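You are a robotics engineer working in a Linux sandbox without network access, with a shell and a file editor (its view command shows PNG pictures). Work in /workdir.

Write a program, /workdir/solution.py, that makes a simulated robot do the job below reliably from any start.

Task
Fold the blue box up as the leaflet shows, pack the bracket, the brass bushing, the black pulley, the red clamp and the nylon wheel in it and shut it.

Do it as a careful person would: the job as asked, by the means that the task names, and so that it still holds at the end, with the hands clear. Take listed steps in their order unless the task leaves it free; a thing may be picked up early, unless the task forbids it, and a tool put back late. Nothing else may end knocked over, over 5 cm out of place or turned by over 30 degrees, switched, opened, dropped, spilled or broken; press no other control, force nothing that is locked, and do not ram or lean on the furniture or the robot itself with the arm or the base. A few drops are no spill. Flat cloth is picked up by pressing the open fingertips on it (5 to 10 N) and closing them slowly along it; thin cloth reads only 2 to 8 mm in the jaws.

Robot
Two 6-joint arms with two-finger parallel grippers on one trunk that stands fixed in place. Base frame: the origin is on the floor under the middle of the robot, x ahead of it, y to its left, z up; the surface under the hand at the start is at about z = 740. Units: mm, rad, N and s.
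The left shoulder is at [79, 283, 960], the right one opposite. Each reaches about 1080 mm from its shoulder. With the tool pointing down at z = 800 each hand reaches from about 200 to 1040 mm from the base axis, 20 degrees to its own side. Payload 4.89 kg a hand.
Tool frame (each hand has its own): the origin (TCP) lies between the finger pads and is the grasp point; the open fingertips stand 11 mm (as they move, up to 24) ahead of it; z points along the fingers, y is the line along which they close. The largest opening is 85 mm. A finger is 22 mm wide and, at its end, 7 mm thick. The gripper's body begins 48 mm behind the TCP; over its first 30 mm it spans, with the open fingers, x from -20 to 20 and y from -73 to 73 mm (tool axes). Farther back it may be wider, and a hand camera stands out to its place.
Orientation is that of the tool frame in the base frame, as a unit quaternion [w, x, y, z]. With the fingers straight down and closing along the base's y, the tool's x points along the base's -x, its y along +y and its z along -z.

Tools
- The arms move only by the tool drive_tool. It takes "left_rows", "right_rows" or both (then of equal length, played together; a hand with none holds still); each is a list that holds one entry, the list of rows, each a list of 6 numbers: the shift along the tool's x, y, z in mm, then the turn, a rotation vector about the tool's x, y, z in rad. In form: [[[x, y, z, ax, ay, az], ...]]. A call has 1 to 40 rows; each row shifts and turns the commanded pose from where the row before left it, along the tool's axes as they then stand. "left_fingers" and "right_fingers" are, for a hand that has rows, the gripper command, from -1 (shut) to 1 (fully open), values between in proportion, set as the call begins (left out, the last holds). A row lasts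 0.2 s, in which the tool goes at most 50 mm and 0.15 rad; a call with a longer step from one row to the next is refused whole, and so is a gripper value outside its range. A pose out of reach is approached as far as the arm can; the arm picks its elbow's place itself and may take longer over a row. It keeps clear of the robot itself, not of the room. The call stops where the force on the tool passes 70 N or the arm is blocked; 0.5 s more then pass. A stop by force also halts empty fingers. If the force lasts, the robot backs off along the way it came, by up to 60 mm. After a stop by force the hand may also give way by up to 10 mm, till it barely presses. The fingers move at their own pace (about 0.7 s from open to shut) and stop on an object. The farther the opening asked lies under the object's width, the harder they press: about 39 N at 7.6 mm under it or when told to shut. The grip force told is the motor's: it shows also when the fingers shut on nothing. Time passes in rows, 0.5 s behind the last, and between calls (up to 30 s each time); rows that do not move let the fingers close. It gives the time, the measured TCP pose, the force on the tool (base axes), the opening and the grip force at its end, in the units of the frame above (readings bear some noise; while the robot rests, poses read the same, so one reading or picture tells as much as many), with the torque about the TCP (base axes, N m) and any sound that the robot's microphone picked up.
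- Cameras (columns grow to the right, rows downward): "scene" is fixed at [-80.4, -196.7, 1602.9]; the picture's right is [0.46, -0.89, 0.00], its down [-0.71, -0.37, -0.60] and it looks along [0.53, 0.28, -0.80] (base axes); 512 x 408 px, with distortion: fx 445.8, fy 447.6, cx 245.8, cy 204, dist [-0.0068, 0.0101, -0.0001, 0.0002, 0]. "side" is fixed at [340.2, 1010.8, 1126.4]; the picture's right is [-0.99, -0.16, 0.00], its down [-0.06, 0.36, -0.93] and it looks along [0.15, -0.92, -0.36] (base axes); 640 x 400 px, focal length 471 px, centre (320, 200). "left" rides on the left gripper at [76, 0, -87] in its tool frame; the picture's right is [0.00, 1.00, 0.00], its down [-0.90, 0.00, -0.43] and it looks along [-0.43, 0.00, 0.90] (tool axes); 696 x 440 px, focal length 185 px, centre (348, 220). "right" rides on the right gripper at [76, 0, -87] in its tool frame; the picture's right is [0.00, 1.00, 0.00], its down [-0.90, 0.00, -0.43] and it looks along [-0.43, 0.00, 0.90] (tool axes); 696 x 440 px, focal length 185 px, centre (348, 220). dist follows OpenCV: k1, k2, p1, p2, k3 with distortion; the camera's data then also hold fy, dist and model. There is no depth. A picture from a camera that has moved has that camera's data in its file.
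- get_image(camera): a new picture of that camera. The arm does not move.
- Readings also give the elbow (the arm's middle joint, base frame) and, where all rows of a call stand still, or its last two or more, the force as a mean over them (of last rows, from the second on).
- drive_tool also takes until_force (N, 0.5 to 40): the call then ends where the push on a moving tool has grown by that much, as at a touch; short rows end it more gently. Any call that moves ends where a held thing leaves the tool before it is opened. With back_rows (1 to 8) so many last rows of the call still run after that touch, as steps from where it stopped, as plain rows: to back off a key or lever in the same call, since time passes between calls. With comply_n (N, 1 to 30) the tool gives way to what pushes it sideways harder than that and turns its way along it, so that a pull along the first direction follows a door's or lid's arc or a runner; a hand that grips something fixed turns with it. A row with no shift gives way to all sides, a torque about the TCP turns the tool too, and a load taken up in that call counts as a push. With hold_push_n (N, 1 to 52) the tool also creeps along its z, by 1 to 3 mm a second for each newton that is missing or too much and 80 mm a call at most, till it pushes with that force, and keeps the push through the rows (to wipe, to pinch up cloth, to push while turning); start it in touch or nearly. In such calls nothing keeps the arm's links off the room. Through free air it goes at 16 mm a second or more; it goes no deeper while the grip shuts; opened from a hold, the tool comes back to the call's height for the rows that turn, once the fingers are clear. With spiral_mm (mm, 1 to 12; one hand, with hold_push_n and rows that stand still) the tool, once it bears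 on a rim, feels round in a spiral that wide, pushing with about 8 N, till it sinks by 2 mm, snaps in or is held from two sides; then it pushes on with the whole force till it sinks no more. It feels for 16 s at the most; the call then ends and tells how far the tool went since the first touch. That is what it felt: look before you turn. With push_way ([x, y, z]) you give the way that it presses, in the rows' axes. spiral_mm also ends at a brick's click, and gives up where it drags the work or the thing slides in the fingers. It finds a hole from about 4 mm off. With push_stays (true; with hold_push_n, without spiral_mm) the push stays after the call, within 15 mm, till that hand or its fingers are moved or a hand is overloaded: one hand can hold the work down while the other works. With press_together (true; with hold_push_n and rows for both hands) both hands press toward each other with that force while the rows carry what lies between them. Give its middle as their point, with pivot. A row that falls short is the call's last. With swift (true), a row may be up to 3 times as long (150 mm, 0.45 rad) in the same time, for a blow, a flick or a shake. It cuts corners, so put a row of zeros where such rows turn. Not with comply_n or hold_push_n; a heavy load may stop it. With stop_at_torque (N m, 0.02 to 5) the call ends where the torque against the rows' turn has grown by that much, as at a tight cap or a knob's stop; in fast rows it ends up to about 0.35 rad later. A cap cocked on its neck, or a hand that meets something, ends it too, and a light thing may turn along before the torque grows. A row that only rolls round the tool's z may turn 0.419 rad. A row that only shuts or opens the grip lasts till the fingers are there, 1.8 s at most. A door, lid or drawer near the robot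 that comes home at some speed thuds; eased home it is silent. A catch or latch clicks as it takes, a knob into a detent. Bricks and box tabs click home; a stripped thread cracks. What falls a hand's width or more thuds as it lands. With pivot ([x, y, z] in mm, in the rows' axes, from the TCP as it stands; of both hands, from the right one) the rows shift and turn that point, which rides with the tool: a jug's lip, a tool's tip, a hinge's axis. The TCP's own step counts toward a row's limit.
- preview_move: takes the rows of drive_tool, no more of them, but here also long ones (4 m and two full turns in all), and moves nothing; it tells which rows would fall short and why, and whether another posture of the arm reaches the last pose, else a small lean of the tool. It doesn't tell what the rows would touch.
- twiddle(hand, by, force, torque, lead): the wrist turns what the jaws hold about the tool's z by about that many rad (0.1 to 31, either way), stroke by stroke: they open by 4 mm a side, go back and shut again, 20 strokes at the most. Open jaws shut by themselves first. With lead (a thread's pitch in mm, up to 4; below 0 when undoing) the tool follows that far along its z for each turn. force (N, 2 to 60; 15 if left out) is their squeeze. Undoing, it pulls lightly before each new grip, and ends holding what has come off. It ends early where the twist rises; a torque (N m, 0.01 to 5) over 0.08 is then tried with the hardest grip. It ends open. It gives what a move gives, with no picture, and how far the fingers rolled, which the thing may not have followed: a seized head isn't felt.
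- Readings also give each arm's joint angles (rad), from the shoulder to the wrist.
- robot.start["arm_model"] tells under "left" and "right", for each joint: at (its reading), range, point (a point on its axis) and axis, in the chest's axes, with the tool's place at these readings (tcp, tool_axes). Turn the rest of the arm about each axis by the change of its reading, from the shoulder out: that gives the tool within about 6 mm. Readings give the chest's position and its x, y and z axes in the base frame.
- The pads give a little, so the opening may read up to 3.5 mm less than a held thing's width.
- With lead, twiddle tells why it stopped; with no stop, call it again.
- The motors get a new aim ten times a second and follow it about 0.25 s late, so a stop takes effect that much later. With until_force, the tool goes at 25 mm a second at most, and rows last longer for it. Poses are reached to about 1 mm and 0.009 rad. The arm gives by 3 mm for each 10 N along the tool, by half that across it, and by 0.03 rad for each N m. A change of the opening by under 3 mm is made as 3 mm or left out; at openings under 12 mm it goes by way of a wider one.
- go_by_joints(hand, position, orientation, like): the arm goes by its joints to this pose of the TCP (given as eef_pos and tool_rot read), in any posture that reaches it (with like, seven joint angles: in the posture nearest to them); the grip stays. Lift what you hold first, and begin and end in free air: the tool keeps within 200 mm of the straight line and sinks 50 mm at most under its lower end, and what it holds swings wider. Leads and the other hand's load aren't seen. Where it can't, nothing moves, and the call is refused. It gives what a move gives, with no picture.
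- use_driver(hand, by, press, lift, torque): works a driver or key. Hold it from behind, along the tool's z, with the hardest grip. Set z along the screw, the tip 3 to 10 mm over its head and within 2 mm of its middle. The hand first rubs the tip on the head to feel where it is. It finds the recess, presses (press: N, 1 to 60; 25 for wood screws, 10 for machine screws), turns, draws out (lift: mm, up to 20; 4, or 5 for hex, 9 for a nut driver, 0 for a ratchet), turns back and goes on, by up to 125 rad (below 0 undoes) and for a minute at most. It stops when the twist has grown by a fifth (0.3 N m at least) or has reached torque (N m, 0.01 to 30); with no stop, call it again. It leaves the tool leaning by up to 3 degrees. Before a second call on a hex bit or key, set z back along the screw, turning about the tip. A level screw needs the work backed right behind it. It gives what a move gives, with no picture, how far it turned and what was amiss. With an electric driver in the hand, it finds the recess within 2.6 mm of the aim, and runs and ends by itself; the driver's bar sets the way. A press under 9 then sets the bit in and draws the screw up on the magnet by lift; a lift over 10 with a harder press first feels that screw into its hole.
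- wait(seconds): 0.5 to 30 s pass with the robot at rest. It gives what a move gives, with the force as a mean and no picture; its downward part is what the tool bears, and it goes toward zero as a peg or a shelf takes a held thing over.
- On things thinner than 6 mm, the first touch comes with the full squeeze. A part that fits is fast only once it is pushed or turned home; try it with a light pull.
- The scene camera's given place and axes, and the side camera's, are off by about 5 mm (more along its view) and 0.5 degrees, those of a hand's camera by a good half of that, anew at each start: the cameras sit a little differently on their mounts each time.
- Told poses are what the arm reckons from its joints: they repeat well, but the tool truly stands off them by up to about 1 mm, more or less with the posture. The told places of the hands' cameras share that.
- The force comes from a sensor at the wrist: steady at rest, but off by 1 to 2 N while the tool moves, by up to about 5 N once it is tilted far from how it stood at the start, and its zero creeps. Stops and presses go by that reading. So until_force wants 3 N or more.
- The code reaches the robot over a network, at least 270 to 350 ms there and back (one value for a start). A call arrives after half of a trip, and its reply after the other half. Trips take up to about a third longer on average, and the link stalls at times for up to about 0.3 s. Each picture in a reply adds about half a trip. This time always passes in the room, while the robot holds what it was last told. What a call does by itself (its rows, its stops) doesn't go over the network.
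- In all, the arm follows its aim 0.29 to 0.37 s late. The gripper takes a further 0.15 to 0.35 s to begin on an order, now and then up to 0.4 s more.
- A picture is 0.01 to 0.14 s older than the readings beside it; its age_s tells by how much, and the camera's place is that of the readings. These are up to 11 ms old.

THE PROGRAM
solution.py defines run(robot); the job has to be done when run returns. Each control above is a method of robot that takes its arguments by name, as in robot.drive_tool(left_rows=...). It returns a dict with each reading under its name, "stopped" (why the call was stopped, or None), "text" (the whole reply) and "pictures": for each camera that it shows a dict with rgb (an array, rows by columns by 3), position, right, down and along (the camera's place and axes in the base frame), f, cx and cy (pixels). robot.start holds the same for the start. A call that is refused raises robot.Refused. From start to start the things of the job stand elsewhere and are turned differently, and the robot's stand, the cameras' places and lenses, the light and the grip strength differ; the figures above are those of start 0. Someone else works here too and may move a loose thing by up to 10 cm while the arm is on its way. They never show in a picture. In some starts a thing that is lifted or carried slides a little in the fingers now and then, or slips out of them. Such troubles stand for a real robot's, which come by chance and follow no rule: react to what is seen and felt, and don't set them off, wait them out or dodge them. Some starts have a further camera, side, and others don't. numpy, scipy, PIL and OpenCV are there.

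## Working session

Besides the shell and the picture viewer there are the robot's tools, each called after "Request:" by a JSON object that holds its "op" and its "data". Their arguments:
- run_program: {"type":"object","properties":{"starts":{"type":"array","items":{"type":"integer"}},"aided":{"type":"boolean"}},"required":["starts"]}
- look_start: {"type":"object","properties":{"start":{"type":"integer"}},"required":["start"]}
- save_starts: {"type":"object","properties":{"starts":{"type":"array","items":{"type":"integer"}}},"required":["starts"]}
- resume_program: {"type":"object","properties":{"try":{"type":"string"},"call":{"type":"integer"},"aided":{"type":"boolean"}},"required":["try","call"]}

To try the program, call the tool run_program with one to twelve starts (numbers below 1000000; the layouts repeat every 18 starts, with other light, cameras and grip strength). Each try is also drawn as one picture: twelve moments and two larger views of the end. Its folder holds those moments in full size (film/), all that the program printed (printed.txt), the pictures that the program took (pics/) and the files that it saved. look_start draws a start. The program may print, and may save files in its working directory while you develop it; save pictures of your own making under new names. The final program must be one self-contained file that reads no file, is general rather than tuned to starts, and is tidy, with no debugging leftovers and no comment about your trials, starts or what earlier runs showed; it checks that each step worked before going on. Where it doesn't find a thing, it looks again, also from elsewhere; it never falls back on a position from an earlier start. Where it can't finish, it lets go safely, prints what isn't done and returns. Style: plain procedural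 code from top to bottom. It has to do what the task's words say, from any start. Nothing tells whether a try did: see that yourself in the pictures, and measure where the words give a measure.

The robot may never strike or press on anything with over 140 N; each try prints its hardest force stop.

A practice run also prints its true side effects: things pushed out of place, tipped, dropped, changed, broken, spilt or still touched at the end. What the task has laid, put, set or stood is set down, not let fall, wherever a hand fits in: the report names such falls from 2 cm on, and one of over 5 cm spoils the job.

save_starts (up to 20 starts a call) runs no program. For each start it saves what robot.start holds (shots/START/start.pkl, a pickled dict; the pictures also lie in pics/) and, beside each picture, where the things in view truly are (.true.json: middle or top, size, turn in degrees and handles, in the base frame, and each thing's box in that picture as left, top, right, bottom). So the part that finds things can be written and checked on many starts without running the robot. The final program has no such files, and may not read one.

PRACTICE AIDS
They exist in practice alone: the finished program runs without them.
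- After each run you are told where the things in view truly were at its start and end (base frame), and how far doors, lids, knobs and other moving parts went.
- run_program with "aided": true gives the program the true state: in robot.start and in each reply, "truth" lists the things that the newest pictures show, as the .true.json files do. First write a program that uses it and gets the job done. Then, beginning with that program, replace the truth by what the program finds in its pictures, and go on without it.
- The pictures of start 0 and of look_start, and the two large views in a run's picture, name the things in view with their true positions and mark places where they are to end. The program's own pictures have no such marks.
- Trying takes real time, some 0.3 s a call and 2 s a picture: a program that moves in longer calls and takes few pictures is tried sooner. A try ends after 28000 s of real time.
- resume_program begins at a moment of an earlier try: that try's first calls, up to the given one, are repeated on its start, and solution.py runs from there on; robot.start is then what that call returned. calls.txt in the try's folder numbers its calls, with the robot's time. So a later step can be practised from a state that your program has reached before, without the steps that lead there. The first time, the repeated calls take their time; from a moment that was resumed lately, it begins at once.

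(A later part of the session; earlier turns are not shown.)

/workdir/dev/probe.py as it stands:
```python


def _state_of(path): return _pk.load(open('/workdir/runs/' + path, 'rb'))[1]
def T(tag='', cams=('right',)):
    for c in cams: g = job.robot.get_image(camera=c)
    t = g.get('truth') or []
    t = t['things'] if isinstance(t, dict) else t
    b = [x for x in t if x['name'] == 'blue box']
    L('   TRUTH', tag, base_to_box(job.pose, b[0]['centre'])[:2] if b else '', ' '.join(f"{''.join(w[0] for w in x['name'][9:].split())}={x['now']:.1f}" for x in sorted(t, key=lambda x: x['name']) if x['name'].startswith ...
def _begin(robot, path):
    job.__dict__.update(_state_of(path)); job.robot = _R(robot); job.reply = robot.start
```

```bash
cd /workdir; ls; wc -l src/*.py; cat build.sh; cat tmp/sum.sh; cat tmp/mk.sh; cat tmp/ed.py
```

```text
build.sh
dev
pics
runs
shots
solution.py
src
start0
tmp
   15 src/a_head.py
  131 src/b_model.py
  244 src/c_see.py
  150 src/d_move.py
  302 src/e_room.py
  422 src/f_fold.py
 1264 total
#!/bin/sh
cd /workdir; cat src/*.py > solution.py; [ "$1" = d ] && cat dev/debug.py >> solution.py; python -c "import ast;ast.parse(open('solution.py').read())"; wc -l solution.py
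#!/bin/sh
# summary of a run's log
for d in "$@"; do echo "--- $d"; cat $d/printed.txt | cut -c1-200; grep -E "==|SHORT|thud|click|stopped" $d/log.txt | grep -vE "== (take|STEP|calibrate)|as much as was asked" | sed -E 's/\{.*//; s/ (rbe|lbe|rs|ls|rfe|lfe|fw)=(89|90|91)//g; s/== inspect (left|right) /== /' | cut -c1-150; done
#!/bin/sh
cd /workdir; cat src/*.py dev/debug.py dev/probe.py $1 > solution.py
def sub(f, a, b):
    f = '/workdir/src/' + f
    s = open(f).read(); assert s.count(a) == 1, (f, a, s.count(a)); open(f, 'w').write(s.replace(a, b))
```

```bash
cd /workdir; cat src/a_head.py src/b_model.py
```

```text
"""Fold the blue box, pack the five parts in it and shut the lid."""
from types import SimpleNamespace

import cv2
import numpy as np
from scipy.ndimage import distance_transform_edt
from scipy.spatial.transform import Rotation

job = SimpleNamespace()


class Trouble(Exception):
    """A step did not go as it should."""


# ---------------------------------------------------------------- geometry
# Box frame: origin under the middle of the base, y towards the lid, z up. Lengths in mm, angles in degrees.
CARD = 2.8
TABLE_HEIGHT = 740.0  # roughly; it is then measured
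UP = np.array([0.0, 0.0, 1.0])
FRONT_EDGE, BACK_EDGE = np.array([0, -88.0, 0]), np.array([0, 86.5, 0])


def turn(axis, degrees):
    return cv2.Rodrigues(np.radians(degrees) * np.array(axis, float))[0]


def rx(degrees):
    return turn((1, 0, 0), degrees)


def ry(degrees):
    return turn((0, 1, 0), degrees)


def rz(degrees):
    return turn((0, 0, 1), degrees)


def cos(degrees):
    return np.cos(np.radians(degrees))


def sin(degrees):
    return np.sin(np.radians(degrees))


def wrap(degrees, period=360):
    return (degrees + period / 2) % period - period / 2


def blank_panels():
    """Each panel of the flat blank: parent, a point of its crease, the way it extends, its outline."""
    middle = {
        'base': (None, 0, 1, [(91.5, -86.5), (91.5, 86.5)]),
        'front wall': ('base', -86.5, -1, [(91.5, -135.5), (91.5, -86.5)]),
        'wall top': ('front wall', -135.5, -1, [(88.5, -142.5), (88.5, -135.5)]),
        'inner wall': ('wall top', -142.5, -1, [(33, -189.8), (34, -192.7), (66, -192.7), (67, -189.8), (86, -189.8),
                                               (88.5, -142.5)]),
        'back wall': ('base', 86.5, 1, [(91.5, 86.5), (91.5, 136)]),
        'lid': ('back wall', 136, 1, [(88, 136), (88, 299)]),
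        'flap': ('lid', 299, 1, [(82.8, 299), (71, 341.5)]),
    }
    paired = {
        'side': ('base', (91.5, 0), (1, 0), [(91.5, -83.5), (140.8, -83.5), (140.8, 83.5), (91.5, 83.5)]),
        'front ear': ('side', (0, -83.5), (0, -1), [(95, -143.3), (128.6, -143.3), (139, -123), (139, -83.5),
                                                    (95, -83.5)]),
        'back ear': ('side', (0, 83.5), (0, 1), [(95, 83.5), (139, 83.5), (139, 121), (128.6, 140.2), (95, 140.2)]),
        'wing': ('lid', (87.5, 0), (1, 0), [(87.5, 141.5), (100.6, 147.8), (111.2, 157.7), (121, 171.6),
                                            (128.5, 188), (128.5, 277.5), (87.5, 293.5)]),
    }
    panels = {}
    for name, (parent, y, way, half) in middle.items():
        panels[name] = (parent, (0, y), (0, way), np.array(half + [(-x, y) for x, y in half[::-1]], float))
    for side, sign in (('left ', -1), ('right ', 1)):
        for name, (parent, crease, way, outline) in paired.items():
            flip = np.array([sign, 1.0])
            panels[side + name] = (side + parent if parent == 'side' else parent, crease * flip, way * flip,
                                   (outline * flip)[::sign])
    return panels


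PANELS = blank_panels()
# A part is taken across its width. The sides of a pale one mirror the table, so only its top shows in a picture.
PARTS = {
    'red clamp': SimpleNamespace(length=42, width=26, height=18, round=False, pale=False, slot=(56, 36)),
    'brass bushing': SimpleNamespace(length=32, width=22, height=20, round=True, pale=False, slot=(-56, 36)),
    'black pulley': SimpleNamespace(length=44, width=44, height=18, round=True, pale=False, slot=(-35, -24)),
    'bracket': SimpleNamespace(length=52, width=36, height=19, round=False, pale=True, slot=(0, 36)),
    'nylon wheel': SimpleNamespace(length=36, width=36, height=20, round=True, pale=True, slot=(35, -24)),
}


def box_to_base(pose, points):
    """Points of the box frame in the robot's base frame, for a box at pose (x, y, z, yaw)."""
    return np.asarray(points, float) @ rz(pose[3]).T + pose[:3]


def base_to_box(pose, points):
    return (np.asarray(points, float) - pose[:3]) @ rz(pose[3])


def panel_faces(folds, eye):
    """The face of each panel that is turned to the eye, in the box frame, with the given creases folded.

    A negative angle of the back wall stands for the box rocked back: its lid on the table, its tray raised."""
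    rock = rx(min(folds.get('back wall', 0), 0))
    placed, faces = {None: (rock, BACK_EDGE - rock @ BACK_EDGE)}, {}
    for name, (parent, crease, way, outline) in PANELS.items():
        axes, origin = placed[parent]
        hinge = np.array([*crease, CARD / 2])
        bend = turn((way[1], -way[0], 0), abs(folds.get(name, 0)))
        axes, origin = placed[name] = axes @ bend, origin + axes @ (hinge - bend @ hinge)
        inside = (eye - origin) @ axes[:, 2] > CARD / 2
        face = np.c_[outline, np.full(len(outline), CARD * inside)] @ axes.T + origin
        faces[name] = face if inside else face[::-1]
    return faces


def part_solids(name, place, grown):
    """The corners of the convex pieces that show of a part at (x, y, yaw) on the table, widened by so much."""
    part = PARTS[name]
    length, width = part.length + grown, part.width + grown
    ring = np.array([(cos(angle), sin(angle)) for angle in range(0, 360, 20)]) / 2
    block = np.array([(1, 1), (-1, 1), (-1, -1), (1, -1)]) * [length, width] / 2
    pieces = [(ring * width if part.round else block, (part.height * part.pale, part.height))]
    if part.round and length > width:
        pieces.append((ring * length, (0, 5)))
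    pose = np.array([place[0], place[1], job.pose[2], place[2]])
    return [box_to_base(pose, [(x, y, z) for x, y in outline for z in heights]) for outline, heights in pieces]


def climb(score, values, steps, rounds):
    """Pattern search for the highest score; the steps are halved from round to round."""
    values, best = np.array(values, float), score(values)
    moves = np.vstack([np.diag(steps), -np.diag(steps)])[np.tile(steps, 2) != 0]
    for _ in range(rounds):
        for _ in range(12):
            scores = [score(values + move) for move in moves]
            if max(scores) <= best:
                break
            values, best = values + moves[np.argmax(scores)], max(scores)
        moves = moves / 2
    return values, best
```

```bash
cd /workdir; cat src/c_see.py
```

```text
# ---------------------------------------------------------------- pictures
def make_view(hand, picture):
    """A hand camera's picture, with a mask for each colour. Colours are taken relative to the table's wood."""
    rgb = picture['rgb'].astype(np.float32)
    red, green, blue = cv2.split(np.log(cv2.GaussianBlur(rgb, (0, 0), 0.8) + 8))
    warmth = np.maximum(red - blue, 0) * ((red - green < 0.4) & (red > 4))
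    warm = warmth >= 0.6 * np.percentile(warmth, 97)
    redness, coolness, light = (level - np.median(level[warm]) for level in (red - green, blue - green, green))
    grey = (redness < -0.075) & (redness > -0.33) & (coolness > 0.04)
    brass = (coolness < -0.15) & (redness < 0.3)
    glare = (redness < -0.075) & (light > 0.1) & (cv2.dilate(brass.astype(np.uint8), np.ones((7, 7), np.uint8)) > 0)
    masks = {
        'wood': (np.abs(redness) < 0.075) & (np.abs(coolness) < 0.12) & (light > -1),
        'blue': (coolness - redness > 0.85) & (coolness > 0.4),
        'bracket': grey & (coolness > 0.18) & (light > -0.25),
        'brass bushing': brass | glare,
        'black pulley': grey & (coolness > 0.15) & (light < 0) | (light < -1) & (np.abs(redness + 0.1) < 0.15),
        'red clamp': (redness > 0.22) & (coolness > -0.15),
        'nylon wheel': grey & (light > 0.1),
    }
    centre = np.array([picture['cx'], picture['cy']]) - 0.5
    gripper = np.array([(0, 0.6), (0.3, 0.6), (0.3, 0.1), (0.58, 0.1), (0.8, 0.4), (1.15, 0.45), (2.4, 1.8), (0, 1.8)])
    hidden = draw(red.shape, [centre + picture['f'] * gripper * [sign, 1] for sign in (-1, 1)])
    return SimpleNamespace(
        hand=hand, position=np.array(picture['position']), focal=picture['f'], centre=centre,
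        axes=np.array([picture['right'], picture['down'], picture['along']]).T,
        masks=masks, open=hidden == 0, blueness=rgb[..., 2] - 0.55 * rgb[..., 0],
        box_gain=(1.25 * masks['blue'] - 0.75 * masks['wood'] - 0.25).astype(np.float32))


def camera(view, trim=None):
    """Place, axes and focal length of a view's camera, corrected for how it sits on its mount."""
    trim = job.trim[view.hand] if trim is None else trim
    return view.position + view.axes @ trim[:3], view.axes @ turn(trim[3:6], 1), view.focal * (1 + trim[6] / 100)


def project(view, points, trim=None):
    position, axes, focal = camera(view, trim)
    local = (points - position) @ axes
    return view.centre + focal * local[..., :2] / np.maximum(local[..., 2:], 1)


def sample(image, pixels):
    pixels = np.clip(pixels, -9, 9999).astype(np.float32)
    return cv2.remap(image.astype(np.float32), pixels[..., 0], pixels[..., 1], cv2.INTER_LINEAR)


def draw(shape, outlines):
    mask = np.zeros(shape, np.uint8)
    for outline in outlines:
        cv2.fillPoly(mask, [np.round(np.clip(outline, -5000, 5000) * 16).astype(np.int32)], 1, shift=4)
    return mask


def gain_within(gain, outlines):
    """The sum of an image over the outlines. Drawing adds half a pixel all round, which is taken off again."""
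    mask = draw(gain.shape, outlines)
    return float((gain * (mask + cv2.erode(mask, np.ones((3, 3), np.uint8)))).sum()) / 2


# ---------------------------------------------------------------- finding the box
def box_outlines(view, pose, folds):
    faces = panel_faces(folds, base_to_box(pose, camera(view)[0]))
    return faces, [project(view, box_to_base(pose, face)) for face in faces.values()]


def box_score(views, pose, folds):
    return sum(gain_within(view.box_gain, box_outlines(view, pose, folds)[1]) for view in views)


def box_edges(view, pose, reach):
    """Points on the box's rim, each with its outward way in the picture and the pixel where blue really ends."""
    faces, outlines = box_outlines(view, pose, job.folds)
    loose, points, ahead = set(), [], []
    for name, face in faces.items():
        if job.folds.get(name, 0) > 0 and name not in job.locked or PANELS[name][0] in loose:
            loose.add(name)
        else:
            for start, end in zip(face, np.roll(face, -1, 0)):
                length = np.linalg.norm(end - start)
                for along in np.arange(4, length - 3, 6):
                    points.append(start + (end - start) * along / length)
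                    ahead.append(start + (end - start) * (along + 1) / length)
    points = np.array(points)
    pixels = project(view, box_to_base(pose, points))
    tangent = project(view, box_to_base(pose, ahead)) - pixels
    normal = tangent[:, ::-1] * [-1, 1] / (np.linalg.norm(tangent, axis=1, keepdims=True) + 1e-9)
    steps = np.arange(-reach - 5, reach + 5.1, 0.5)
    lines = pixels[:, None] + normal[:, None] * steps[:, None]
    covered, wood, blue, level = (sample(image, lines) for image in (
        draw(view.open.shape, outlines), view.masks['wood'], view.masks['blue'], view.blueness))
    rim = (covered[:, (steps >= 2) & (steps <= 6)].max(1) < 0.5) & (covered[:, steps == -3][:, 0] > 0.5)
    inner, outer = level[:, 4:-16], level[:, 16:-4]
    excess = [level[:, 10 + k:level.shape[1] - 10 + k] - (inner + outer) / 2 for k in (0, 1)]
    crossing = (excess[0] > 0) & (excess[1] <= 0) & (inner > outer + 12)
    crossing &= (blue[:, 4:-16] > 0.5) & (wood[:, 20:] > 0.5)
    offset = np.where(crossing, steps[10:-10] + 0.5 * excess[0] / np.maximum(excess[0] - excess[1], 1e-6), 99)
    offset = offset[np.arange(len(offset)), np.abs(offset).argmin(1)]
    found = rim & (offset < 99)
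    return points[found], normal[found], (pixels + normal * offset[:, None])[found]


def fit_box(views, pose, calibrate=False):
    """Refine the box's pose on its rim, and on request the cameras' mounts and the table's height with it.

    Returns the pose and how many rim points agree with it."""
    hands = sorted({view.hand for view in views}) if calibrate else []
    height = 1.5 if calibrate and not job.felt else 1e-3
    spread = np.array([40, 40, height, 10, 0.4] + [3, 3, 4, 0.4, 0.4, 0.4, 1.5] * len(hands))
    prior = np.concatenate([pose, [-0.2], np.zeros(7 * len(hands))])
    values = np.concatenate([prior[:5]] + [job.trim[hand] for hand in hands])

    def misses(values, edges):
        trims = {hand: values[5 + 7 * k:12 + 7 * k] for k, hand in enumerate(hands)}
        return values[4] + np.concatenate([
            ((project(view, box_to_base(values[:4], points), trims.get(view.hand)) - seen) * normal).sum(1)
            for view, (points, normal, seen) in zip(views, edges)])

    for reach in (14, 9, 5, 3, 3):
        edges = [box_edges(view, values[:4], reach) for view in views]
        for _ in range(3):
            miss = misses(values, edges)
            slope = np.stack([(misses(values + step, edges) - miss) / 0.01 for step in 0.01 * np.eye(len(values))], 1)
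            weight = 1 / (1 + (miss / (reach / 5)) ** 2)
            values -= np.linalg.solve(slope.T @ (slope * weight[:, None]) + np.diag(spread ** -2),
                                      slope.T @ (weight * miss) + (values - prior) / spread ** 2)
        job.trim.update({hand: values[5 + 7 * k:12 + 7 * k].copy() for k, hand in enumerate(hands)})
    return values[:4], int((np.abs(misses(values, edges)) < 1).sum())


def fold_angle(views, name, angles):
    """The angle of a crease that fits the pictures best."""
    scores = [box_score(views, job.pose, {**job.folds, name: angle}) for angle in angles]
    return float(angles[int(np.argmax(scores))])


# ---------------------------------------------------------------- the table from above
CELL = 4
GRID = np.stack(np.meshgrid(np.arange(100, 1300, CELL), np.arange(-800, 900, CELL), indexing='ij'), -1).astype(float)


def cells(points):
    """Where points of the base frame lie in a map, as columns and rows."""
    return ((np.asarray(points)[..., :2] - GRID[0, 0]) / CELL)[..., ::-1]


def read_map(image, points):
    where = cells(points)
    column, row = np.clip(np.round(where.reshape(-1, 2)).astype(int), 0, np.array(image.shape[::-1]) - 1).T
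    return image[row, column].reshape(where.shape[:-1])


def distance_to(mask):
    return distance_transform_edt(~mask) * CELL if mask.any() else np.full(mask.shape, 999.0)


def colour_map(views, colour, height):
    """For each cell at that height, the share of the views that show this colour there."""
    points = np.dstack([GRID, np.full(GRID.shape[:2], height)])
    hits, seen = 0, 0.2
    for view in views:
        pixels = project(view, points)
        steep = np.linalg.norm(GRID - view.position[:2], axis=2) < 2.2 * (view.position[2] - height)
        hits += sample(view.masks[colour] & view.open, pixels) * steep
        seen += sample(view.open, pixels) * steep
    return hits / seen


def find_blank(views, height):
    """The flat blank's pose: the largest blue patch on the table, tried either way round."""
    _, labels, stats, _ = cv2.connectedComponentsWithStats((colour_map(views, 'blue', height) > 0.6).astype(np.uint8))
    if len(stats) < 2:
        raise Trouble('no blue blank in view')
    patch = GRID[labels == 1 + stats[1:, cv2.CC_STAT_AREA].argmax()]
    way = np.linalg.eigh(np.cov(patch.T))[1][:, 1]
    guesses = [[*(patch.mean(0) - 67 * end), height, np.degrees(np.arctan2(-end[0], end[1]))] for end in (way, -way)]
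    fits = [climb(lambda pose: box_score(views, pose, {}), guess, [8, 8, 0, 2], 2) for guess in guesses]
    return max(fits, key=lambda fit: fit[1])[0]


def map_table(views):
    """Map how far each cell lies inside the table's edge, and how far from bulky things such as the leaflet."""
    wood = colour_map(views, 'wood', job.pose[2]) > 0.45
    wood = distance_to(distance_to(~wood) > 8) <= 8
    faces = panel_faces(job.folds, 500 * UP).values()
    box = distance_to(draw(wood.shape, [cells(box_to_base(job.pose, face)) for face in faces]) > 0) <= 6
    labels = cv2.connectedComponents((wood | box).astype(np.uint8), connectivity=4)[1]
    corners = np.argwhere(wood & (labels == read_map(labels, job.pose)))[:, ::-1].astype(np.int32)
    if len(corners) < 1000:
        raise Trouble('no table in view')
    table = draw(wood.shape, [cv2.convexHull(corners)[:, 0]]) > 0
    job.inside = distance_to(~table) - distance_to(table) - CELL / 2 * np.where(table, 1, -1)
    other = table & ~wood & ~box
    job.room = distance_to(other & (distance_to(distance_to(~other) > 36) < 66))


# ---------------------------------------------------------------- finding the parts
def fit_part(views, name, guess):
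    """A part's place (x, y, yaw) by its outline, and how much more of its colour shows inside that than round it."""
    def outlines(view, place, grown):
        solids = part_solids(name, place, grown)
        return [cv2.convexHull(project(view, solid).astype(np.float32))[:, 0] for solid in solids]

    patches = []
    for view in views:
        middle = project(view, np.array([*guess[:2], job.pose[2] + 10]))
        if sample(view.open, middle[None, None])[0, 0] > 0.5:
            left, top = np.maximum(middle.astype(int) - 70, 0)
            own, wood, blue, seen = (mask[top:top + 140, left:left + 140] for mask in (
                view.masks[name], view.masks['wood'], view.masks['blue'], view.open))
            gain = np.where(own, 1, np.where(wood | blue, -1, 0.2)) * seen
            patches.append((view, np.array([left, top]), gain, own & seen, seen))

    def total(place, layer, grown=0):
        return sum(gain_within(patch[layer], [outline - patch[1] for outline in outlines(patch[0], place, grown)])
                   for patch in patches)

    yaws = [0] if PARTS[name].round else [0, 60, 120]
    fits = [climb(lambda place: total(place, 2), [*guess[:2], yaw], [4, 4, 16 * (len(yaws) > 1)], 4) for yaw in yaws]
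    place = max(fits, key=lambda fit: fit[1])[0]
    (own, area), (wider_own, wider_area) = ([total(place, layer, grown) for layer in (3, 4)] for grown in (0, 14))
    return place, own / max(area, 1) - (wider_own - own) / max(wider_area - area, 1)


def find_part(views, name, region):
    """The place of a part within a region of the map, or None."""
    share = colour_map(views, name, job.pose[2] + 15).astype(np.float32)
    peaks = cv2.GaussianBlur(share, (0, 0), 9 / CELL) - 2 * cv2.GaussianBlur(share, (0, 0), 45 / CELL)
    peaks = peaks * region
    for other, place in job.places.items():
        if other != name:
            peaks[np.linalg.norm(GRID - place[:2], axis=2) < 20] = 0
    best, least = None, 0.5
    for _ in range(3):
        if peaks.max() < 0.12:
            break
        guess = GRID[np.unravel_index(peaks.argmax(), peaks.shape)]
        place, match = fit_part(views, name, guess)
        if match > least:
            best, least = place, match
        peaks[np.linalg.norm(GRID - guess, axis=2) < 30] = 0
    return best
```

```bash
cd /workdir; cat src/d_move.py src/e_room.py
```

```text
# ---------------------------------------------------------------- moving the arms
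# A tool pose is a pair: the TCP's position and the tool's axes, both in the base frame.
DOWN = np.diag([-1.0, 1.0, -1.0])
OTHER = {'left': 'right', 'right': 'left'}
OUTWARD = {'left': 1, 'right': -1}
TCP, CAMERA, SHUT_TIP = (0, 0, 0), (76, 0, -87), (0, 0, 24)
FULL_OPENING = 85
WRIST_BEHIND = 242
NEAREST, FARTHEST = 300, 905  # of a wrist from its arm's base axis
BODY_FRONT = 175


def tip_ahead(opening):
    """How far the fingertips stand ahead of the TCP."""
    return 24 - 53.8 * (0.996 - np.cos(np.arcsin(opening / 114.3 - 0.087)))


def at(point, axes, tip=SHUT_TIP):
    """The tool pose that puts a point of the tool at a point of the box frame, with axes given in that frame."""
    axes = rz(job.pose[3]) @ axes
    return box_to_base(job.pose, point) - axes @ tip, axes


def over(place, height, axes, tip=SHUT_TIP):
    """The tool pose that puts a point of the tool so high over a place on the table, with axes in the base frame."""
    return np.array([place[0], place[1], job.pose[2] + height]) - axes @ tip, axes


def reading(hand):
    w, x, y, z = job.reply[hand + '_tool_rot']
    return np.array(job.reply[hand + '_eef_pos'], float), Rotation.from_quat([x, y, z, w]).as_matrix()


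def wrist_place(hand, pose):
    """The wrist's distance from the arm's base axis, and the tool's yaw at which the last joint is centred."""
    x, y = (pose[0] - WRIST_BEHIND * pose[1][:, 2])[:2] - job.base[hand]
    radius = np.hypot(x, y)
    return radius, np.degrees(np.arctan2(y, x) + OUTWARD[hand] * np.arcsin(min(1, 134 / radius)))


def lean_and_yaw(hand, pose):
    """A tool's axes as a lean (rotation vector, degrees) and a yaw that keeps within the last joint's range."""
    axis = np.cross(-UP, pose[1][:, 2])
    lean = axis / (np.linalg.norm(axis) + 1e-12) * np.degrees(np.arctan2(np.linalg.norm(axis), -pose[1][2, 2]))
    upright = turn(lean, -1) @ pose[1] @ DOWN
    middle = wrist_place(hand, pose)[1]
    return np.array([*lean, middle + wrap(np.degrees(np.arctan2(upright[1, 0], upright[0, 0])) - middle)])


def glide(hand, start, end, step):
    """Poses from one pose to another, a row apart."""
    first, last = lean_and_yaw(hand, start), lean_and_yaw(hand, end)
    angle = np.linalg.norm((last - first)[:3]) + abs(last[3] - first[3])
    count = int(max(np.linalg.norm(end[0] - start[0]) / step, angle / 8.4) + 0.999) or 1
    return [(position, turn(angles[:3], 1) @ rz(angles[3]) @ DOWN) for position, angles in zip(
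        np.linspace(start[0], end[0], count + 1)[1:], np.linspace(first, last, count + 1)[1:])]


def drive(**arguments):
    try:
        job.reply = job.robot.drive_tool(**arguments)
    except job.robot.Refused as refusal:
        raise Trouble(f'a move was refused: {refusal}')
    job.clicks += str(job.reply.get('heard')).count('click')


def play(paths, **options):
    """Drive the hands through their poses. Returns whether a guarded move ended at a touch."""
    for first in range(0, max(map(len, paths.values())), 40):
        rows = {}
        for hand, path in paths.items():
            poses = [job.aim[hand]] + path[first:first + 40]
            rows[hand + '_rows'] = [[
                [*map(float, axes.T @ (ahead - here)), *map(float, Rotation.from_matrix(axes.T @ turned).as_rotvec())]
                for (here, axes), (ahead, turned) in zip(poses, poses[1:])]]
        drive(**rows, **options)
        job.aim.update({hand: path[first:first + 40][-1] for hand, path in paths.items()})
        if job.reply['stopped'] or any(np.linalg.norm(reading(hand)[0] - job.aim[hand][0]) > 25 for hand in paths):
            job.aim.update({hand: reading(hand) for hand in paths})
            if 'until_force' in options and job.reply['stopped']:
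                return True
            raise Trouble(job.reply['stopped'] or 'a pose was out of reach')
    return False


def move(hand, *poses, step=45, opening=None, rest=1, **options):
    path = [job.aim[hand]]
    for pose in poses:
        path += glide(hand, path[-1], pose, step)
    if opening is not None:
        options[hand + '_fingers'] = 2 * min(opening, FULL_OPENING) / FULL_OPENING - 1
    return play({hand: path[1:] + path[-1:] * rest}, **options)


def travel(hand, *poses, **options):
    """A move that ends in free air, where the readings show whether the commanded pose has drifted."""
    move(hand, *poses, **options)
    (position, axes), (aim, aimed) = reading(hand), job.aim[hand]
    job.aim[hand] = (position if np.linalg.norm(position - aim) > 1.5 else aim,
                     axes if Rotation.from_matrix(axes.T @ aimed).magnitude() > 0.009 else aimed)


def descend(hand, pose):
    """The last stretch down to something, slowly and guarded."""
    if move(hand, pose, step=5, until_force=7):
        raise Trouble('something lies in the way of the fingers')


def press(hand, force, way=-UP, stays=False):
    """Press along a way of the base frame till the force is there. With stays, it lasts until the hand is moved."""
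    position, axes = job.aim[hand]
    for _ in range(3):
        drive(**{hand + '_rows': [[[0.0] * 6] * 7]}, hold_push_n=force, push_way=[*map(float, axes.T @ way)],
              **({'push_stays': True} if stays else {}))
        felt = max(0, -way @ job.reply[hand + '_wrist_force'])
        job.aim[hand] = position + way * ((reading(hand)[0] - position) @ way + 0.3 * felt), axes
        if job.reply['stopped']:
            raise Trouble(job.reply['stopped'])
        if felt > 0.8 * force:
            return


def height_of(hand, tip):
    position, axes = reading(hand)
    return (position + axes @ tip)[2] - job.pose[2]


def rise(hand, height, step=45):
    """Draw back along the fingers until their tips are at least so high over the table."""
    position, axes = job.aim[hand]
    if height_of(hand, SHUT_TIP) < height - 3:
        way = axes[:, 2] / axes[2, 2] if axes[2, 2] < -0.7 else UP
        travel(hand, (position + way * (height - height_of(hand, SHUT_TIP)), axes), step=step)


def park(*hands):
    """Take hands up and out to their own sides."""
    for hand in hands:
        aside = np.array([480, 500 * OUTWARD[hand], 1080.0])
        if np.linalg.norm(job.aim[hand][0] - aside) > 10:
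            rise(hand, 160)
            travel(hand, (aside, DOWN))


def look(hand, *poses):
    if poses:
        travel(hand, *poses, opening=FULL_OPENING, rest=2)
    return make_view(hand, job.robot.get_image(camera=hand)['pictures'][hand])


# ---------------------------------------------------------------- looking round
# Where a camera looks straight down from (x, y, z, yaw): a first round, and one for what that didn't show.
VIEWPOINTS = (
    {'left': [(520, 330, 1150, 60), (640, 200, 1150, 0), (560, 100, 1150, -90)],
     'right': [(520, -100, 1150, -60), (620, -100, 1150, 0), (560, 60, 1150, 90)]},
    {'left': [(480, 180, 1130, -40), (720, 160, 1200, 30)],
     'right': [(700, -250, 1150, -30), (680, -150, 1170, 60), (460, -220, 1100, 20)]},
)


def look_round(viewpoints):
    views = []
    for hand, points in viewpoints.items():
        park(OTHER[hand], hand)
        for *position, yaw in points:
            axes = rz(yaw) @ ry(25) @ DOWN
            views.append(look(hand, (position - axes @ CAMERA, axes)))
    park('right')
    return views


def locate_box(views, step=8):
    pose = climb(lambda pose: box_score(views, pose, job.folds), job.pose, [step, step, 0, step / 4], 3)[0]
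    pose, agreeing = fit_box(views, pose)
    if agreeing < 25:
        raise Trouble('the box is not where it was')
    job.pose = pose


def measure(views, creases, step=8):
    """Locate the box anew and measure the named creases, first roughly and then finely."""
    for offsets in (np.arange(-180, 181, 6), np.arange(-9, 10)):
        for name in creases:
            angles = np.clip(job.folds.get(name, 0) + offsets, -60 * (name == 'back wall'), 120)
            job.folds[name] = fold_angle(views, name, np.unique(angles))
        locate_box(views, step)


def survey():
    """Find the box and every part; the first time also the table, and how the cameras sit on their mounts."""
    for viewpoints in VIEWPOINTS:
        views = look_round(viewpoints)
        if job.room is None:
            job.pose, agreeing = fit_box(views, find_blank(views, TABLE_HEIGHT), calibrate=True)
            if agreeing < 200:
                continue
            map_table(views)
        measure(views, ['back wall'] * bool(job.locked), step=24)
        if viewpoints is VIEWPOINTS[0]:
            job.places = {name: job.places[name] for name in job.packed}
        for name in PARTS:
            place = None if name in job.places else find_part(views, name, (job.inside > 6) & (job.room > 8))
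            if place is not None:
                job.places[name] = place
        if len(job.places) == len(PARTS):
            return
    raise Trouble('not found: ' + ', '.join(name for name in PARTS if name not in job.places))


def inspect(hand, y, *creases):
    """Look at the box from above, locate it anew and measure the named creases."""
    rise(hand, 130)
    park(OTHER[hand])
    measure([look(hand, at((56, y, 215 + 40 * sin(max(job.folds.get('back wall', 0), 0))), DOWN, TCP))], creases)


def calibrate():
    """Look at the flat blank from several heights and sides, to learn exactly how each camera sits on its mount."""
    views = []
    for hand, y in (('left', 130), ('right', -20)):
        park(OTHER[hand])
        side = OUTWARD[hand]
        views += [look(hand, at((x, y, z), axes, TCP)) for x, z, axes in (
            (56, 215, DOWN), (30, 90, rz(-80 * side) @ DOWN), (20, 150, rz(60 * side) @ ry(25) @ DOWN),
            (30, 90, DOWN))]
    job.pose = fit_box(views, job.pose, calibrate=True)[0]


# ---------------------------------------------------------------- taking and setting down parts
def clearance(points, name):
    """How far points on the table lie from the other parts."""
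    radii = {other: part.length / (2 if part.round else 1.75) for other, part in PARTS.items() if other != name}
    return np.min([np.linalg.norm(points - job.places[other][:2], axis=-1) - radii[other] for other in radii], axis=0)


def headroom(points):
    """How near the nearest of some points comes to a bulky thing or to a wall of the box."""
    walls = np.abs(np.abs((points - job.pose[:2]) @ rz(job.pose[3])[:2, :2]).max(1) - 88) - 4
    return min(read_map(job.room, points).min(), walls.min() if job.locked else np.inf)


def best_grip(hand, name, place, leans=(0,), turnable=False):
    """The yaw and lean in reach that keep the hand clearest when it takes a part at this place, or None."""
    part, grips = PARTS[name], []
    half = (part.length if part.round else part.width) / 2 + 16
    for yaw in np.arange(-180, 180, 10) if part.round or turnable else (place[2], place[2] + 180):
        fingers, links, lens = (place[:2] + np.array(points) @ rz(yaw)[:2, :2].T for points in (
            [(x, y) for x in (-11, 0, 11) for y in (-half, half)], [(0, y) for y in (-73, -55, 55, 73)],
            [(-100, 0), (45, 0)]))
        merit = (4 * min(clearance(fingers, name).min(), headroom(fingers), 8) + min(headroom(links), 25)
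                 + min(read_map(job.room, lens).min(), 25) - abs(wrap(yaw - job.pose[3])) / 20)
        for lean in leans:
            radius, middle = wrist_place(hand, over(place, 0, rz(yaw) @ ry(lean) @ DOWN))
            if NEAREST < radius < FARTHEST and abs(wrap(yaw - middle)) < 160 and links[:, 0].min() > BODY_FRONT:
                grips.append((merit - 3 * abs(lean), yaw, lean))
    return max(grips)[1:] if grips else None


def holding(name, place, height, grip):
    """The tool pose that holds a part with its foot so high over a place."""
    yaw, lean = grip
    return over(place, height + 5 + 11 * abs(sin(lean)), rz(yaw) @ ry(lean) @ DOWN, (0, 0, tip_ahead(PARTS[name].width)))


def way_round(hand, start, end):
    """A point to go by, so that the way from one place to another keeps clear of bulky things and in reach."""
    points = np.vstack([(start[:2] + end[:2]) / 2, GRID[::8, ::8].reshape(-1, 2)])
    share = np.linspace(0, 1, 12)[:, None, None]
    ways = np.concatenate([place[:2] + (points - place[:2]) * share for place in (start, end)])
    radius = np.linalg.norm(ways - job.base[hand], axis=2)
    tight = np.maximum(np.maximum(100 - read_map(job.room, ways), NEAREST + 10 - radius), 0).mean(0)
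    length = np.linalg.norm(points - start[:2], axis=1) + np.linalg.norm(points - end[:2], axis=1)
    return points[np.argmin(length * (1 + tight / 8))]


def take(hand, name, leans=(0,)):
    """Look at a part from close by, grip it and lift it a little. Returns the grip's yaw and lean."""
    part = PARTS[name]
    park(OTHER[hand])
    rise(hand, 160)
    shift = np.inf
    for _ in range(4):
        place = job.places[name]
        grip = best_grip(hand, name, place, leans)
        if grip is None:
            raise Trouble(f'the {name} is out of reach')
        if shift < 8:
            break
        rise(hand, 100)
        detour = way_round(hand, job.aim[hand][0], place)
        view = look(hand, holding(name, detour, 130, (grip[0], 0)), holding(name, place, 130, grip),
                    holding(name, place, 55, grip))
        for other in [name] + [other for other in PARTS if other not in job.packed and other != name]:
            near = np.linalg.norm(GRID - job.places[other][:2], axis=2) < (130 if other == name else 30)
            seen = find_part([view], other, near & (job.inside > 0) & (job.room > 8))
            if seen is not None:
                job.places[other] = seen
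            elif other == name:
                raise Trouble(f'the {name} is not where it was')
        shift = np.linalg.norm(job.places[name][:2] - place[:2])
    travel(hand, holding(name, place, 55, grip), holding(name, place, 25, grip),
           opening=(part.length if part.round else part.width) + 18, rest=2)
    descend(hand, holding(name, place, 0, grip))
    move(hand, opening=0, rest=4)
    job.held = hand, name
    travel(hand, holding(name, place, 28, grip), step=15)
    check_grip()
    return grip


def check_grip():
    hand, name = job.held
    if job.reply[hand + '_grip_width'] < 12:
        job.held = None
        raise Trouble(f'the {name} is not in the fingers')


def set_down():
    """Lower the held part until it stands, let go and rise."""
    hand, name = job.held
    position, axes = job.aim[hand]
    if job.reply[hand + '_grip_width'] >= 12:
        move(hand, (position - UP * (height_of(hand, SHUT_TIP) + 2), axes), step=4, until_force=4)
    job.held = None
    move(hand, opening=job.reply[hand + '_grip_width'] + 12, rest=4)
    rise(hand, 100)


def put_aside(name, spots):
    """Carry a part to the nearest of the spots on the map that has room for it."""
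    leans = (0, 12, -12, 24, -24)
    hand = 'right' if best_grip('right', name, job.places[name], leans) else 'left'
    grip = take(hand, name, leans)
    start = job.places[name]
    crowded = np.maximum(50 - clearance(GRID, name), 0) + np.maximum(100 - job.room, 0) + np.maximum(50 - job.inside, 0)
    cost = np.linalg.norm(GRID - start[:2], axis=2) + 12 * crowded
    reach = FARTHEST - 20 + WRIST_BEHIND * abs(sin(grip[1]))
    cost[~spots | (np.linalg.norm(GRID - job.base[hand], axis=2) > reach)] = np.inf
    spot = GRID[np.unravel_index(cost.argmin(), cost.shape)]
    turned = best_grip(hand, name, spot, grip[1:], turnable=True)
    if turned is None or np.isinf(cost.min()):
        raise Trouble(f'no place to put the {name}')
    travel(hand, holding(name, way_round(hand, start, spot), 28, grip), holding(name, spot, 28, turned),
           holding(name, spot, 8, turned), step=30)
    check_grip()
    set_down()
    job.places[name] = np.array([*spot, start[2] + turned[0] - grip[0]])


# ---------------------------------------------------------------- making room
# In the box frame: where fingers must find the table, the rim of what blank and fingers sweep, where the wrists go.
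TOUCHED = [(x * side, y) for side in (-1, 1) for x, y in ((152, -48), (152, 48), (140, 200), (140, 266),
                                                          (48, -204), (48, 353))]
SWEPT = np.array([(x * side, y) for side in (-1, 1) for x, y in (
    (52, -222), (90, -195), (142, -145), (160, -100), (170, -50), (170, 0), (170, 50), (160, 120), (158, 195),
    (160, 270), (130, 310), (75, 345), (52, 372))[::side]], float)
WRISTS = {'left': [(-157, 0), (157, 0), (-145, 233), (145, 233), (0, 359), (86, 390), (86, -100), (0, 200)],
          'right': [(0, -209), (125, -120), (-125, -120), (45, 125), (56, 40), (0, -300)]}


def choose_place():
    """The pose for the blank that leaves the widest margins to table edge, obstacles and the arms' limits."""
    middles = np.stack(np.meshgrid(np.arange(340, 760, 4), np.arange(-160, 300, 8)), -1).reshape(-1, 1, 2)
    parts = np.array([place[:2] for place in job.places.values()])
    choices = []
    for yaw in range(-48, 49, 3):
        axes = rz(yaw)[:2, :2]
        margins = [read_map(job.inside, middles + TOUCHED @ axes.T), read_map(job.room, middles + SWEPT @ axes.T) - 4]
        for hand, points in WRISTS.items():
            radius = np.linalg.norm(middles + points @ axes.T - job.base[hand], axis=2)
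            margins += [radius - NEAREST, FARTHEST - 25 - radius]
        x, y = np.moveaxis((parts - middles) @ axes, 2, 0)
        cost = (np.maximum(22 - np.hstack(margins).min(1), 0) ** 2 + 20 * ((np.abs(x) < 200) & (y > -255)).sum(1)
                + 0.1 * np.linalg.norm(middles[:, 0] - job.pose[:2], axis=1) + abs(yaw) / 2 + abs(yaw - job.pose[3]) / 2)
        choices.append((cost.min(), *middles[cost.argmin(), 0], job.pose[2], yaw))
    return np.array(min(choices)[1:])


def slide_path():
    """Poses of the box from where it is to its place, first away from any obstacle that it would graze."""
    rim = np.vstack([face for face in panel_faces({}, 500 * UP).values()])
    rim = np.vstack([rim, (rim + np.roll(rim, 1, 0)) / 2])
    goal = np.array([*job.goal[:2], job.pose[2], job.pose[3] + wrap(job.goal[3] - job.pose[3])])
    count = int(max(np.linalg.norm((goal - job.pose)[:2]) / 9, abs(goal[3] - job.pose[3]) / 1.5)) + 2
    paths = []
    for away in range(0, 81, 16):
        first = np.array([*box_to_base(job.pose, (-away, 0, 0)), job.pose[3]])
        path = np.vstack([np.linspace(job.pose, first, away // 8 + 1)[:-1], np.linspace(first, goal, count)])
        room = min(read_map(job.room, box_to_base(pose, rim)).min() for pose in path[away // 8 + 1:])
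        paths.append((min(room, 16) - away / 100, away, path))
    return max(paths, key=lambda choice: choice[0])[2]


def slide_box():
    """Press on both ends of the blank with the shut fingers and slide it towards its place.

    The fingers creep over the card as they go, so they have to shift and turn farther than the card does."""
    park('left', 'right')
    front = -40 if job.folds.get('front wall') else -115
    for hand, y, axes, tip in (('left', 260, ry(15) @ DOWN, (-11, 0, 24)), ('right', front, DOWN, SHUT_TIP)):
        x = max((0, 40, -40),
                key=lambda x: min(read_map(job.inside, box_to_base(job.pose, (x, y, 0))), 50) - abs(x) / 9)
        travel(hand, at((x, y, 150), axes, tip), at((x, y, 33), axes, tip), opening=0)
        descend(hand, at((x, y, 12), axes, tip))
        press(hand, 10)
    job.pose[2] += height_of('right', SHUT_TIP) - CARD
    job.felt = True
    middle, paths = (0, (260 + front) / 2, 0), {hand: [] for hand in OTHER}
    pivot = box_to_base(job.pose, middle)
    for pose in slide_path():
        shift, angle = (box_to_base(pose, middle) - pivot) / 0.73, (pose[3] - job.pose[3]) / 0.66
        for hand, (position, axes) in job.aim.items():
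            paths[hand].append((pivot + shift + rz(angle) @ (position - pivot), rz(angle) @ axes))
        if np.linalg.norm(shift) + 4 * abs(angle) > 220:
            break
    play(paths)
    job.pose = pose
    rise('left', 40)
    rise('right', 40)
    park('right')
    locate_box([look('left', at((56, 100, 260), DOWN, TCP))], step=24)


def off_place():
    return np.linalg.norm((job.pose - job.goal)[:2]) + 4 * abs(wrap(job.pose[3] - job.goal[3]))


def make_room():
    """Put aside the parts that are in the way or out of the packing hand's reach, and slide the box to its place."""
    if job.goal is None:
        job.goal = choose_place()
    flat = not job.folds.get('back wall')
    rim = np.c_[SWEPT, np.zeros(len(SWEPT))]
    zone = distance_to(draw(job.room.shape, [cells(box_to_base(pose, rim)) for pose in slide_path()]) > 0)
    behind = (GRID - job.goal[:2]) @ rz(job.goal[3])[:2, 1]
    reach = np.linalg.norm(GRID - job.base['right'], axis=2)
    spots = (zone > 50) & (behind < -15) & (job.inside > 25) & (job.room > 50)
    spots &= (reach > NEAREST + 40) & (reach < FARTHEST - 40) & (GRID[..., 0] > BODY_FRONT + 80)
    for name in sorted(set(PARTS) - job.packed, key=lambda name: (not PARTS[name].round, name)):
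        place = job.places[name]
        in_way = read_map(zone, place) < PARTS[name].length / 2 + 8 or read_map(behind, place) > 0
        if flat and in_way or best_grip('right', name, place) is None:
            put_aside(name, spots)
    if flat and (off_place() > 25 or not job.felt):
        for _ in range(6):
            slide_box()
            if off_place() < 10:
                return
        if off_place() > 25:
            raise Trouble('the box does not slide to its place')
```

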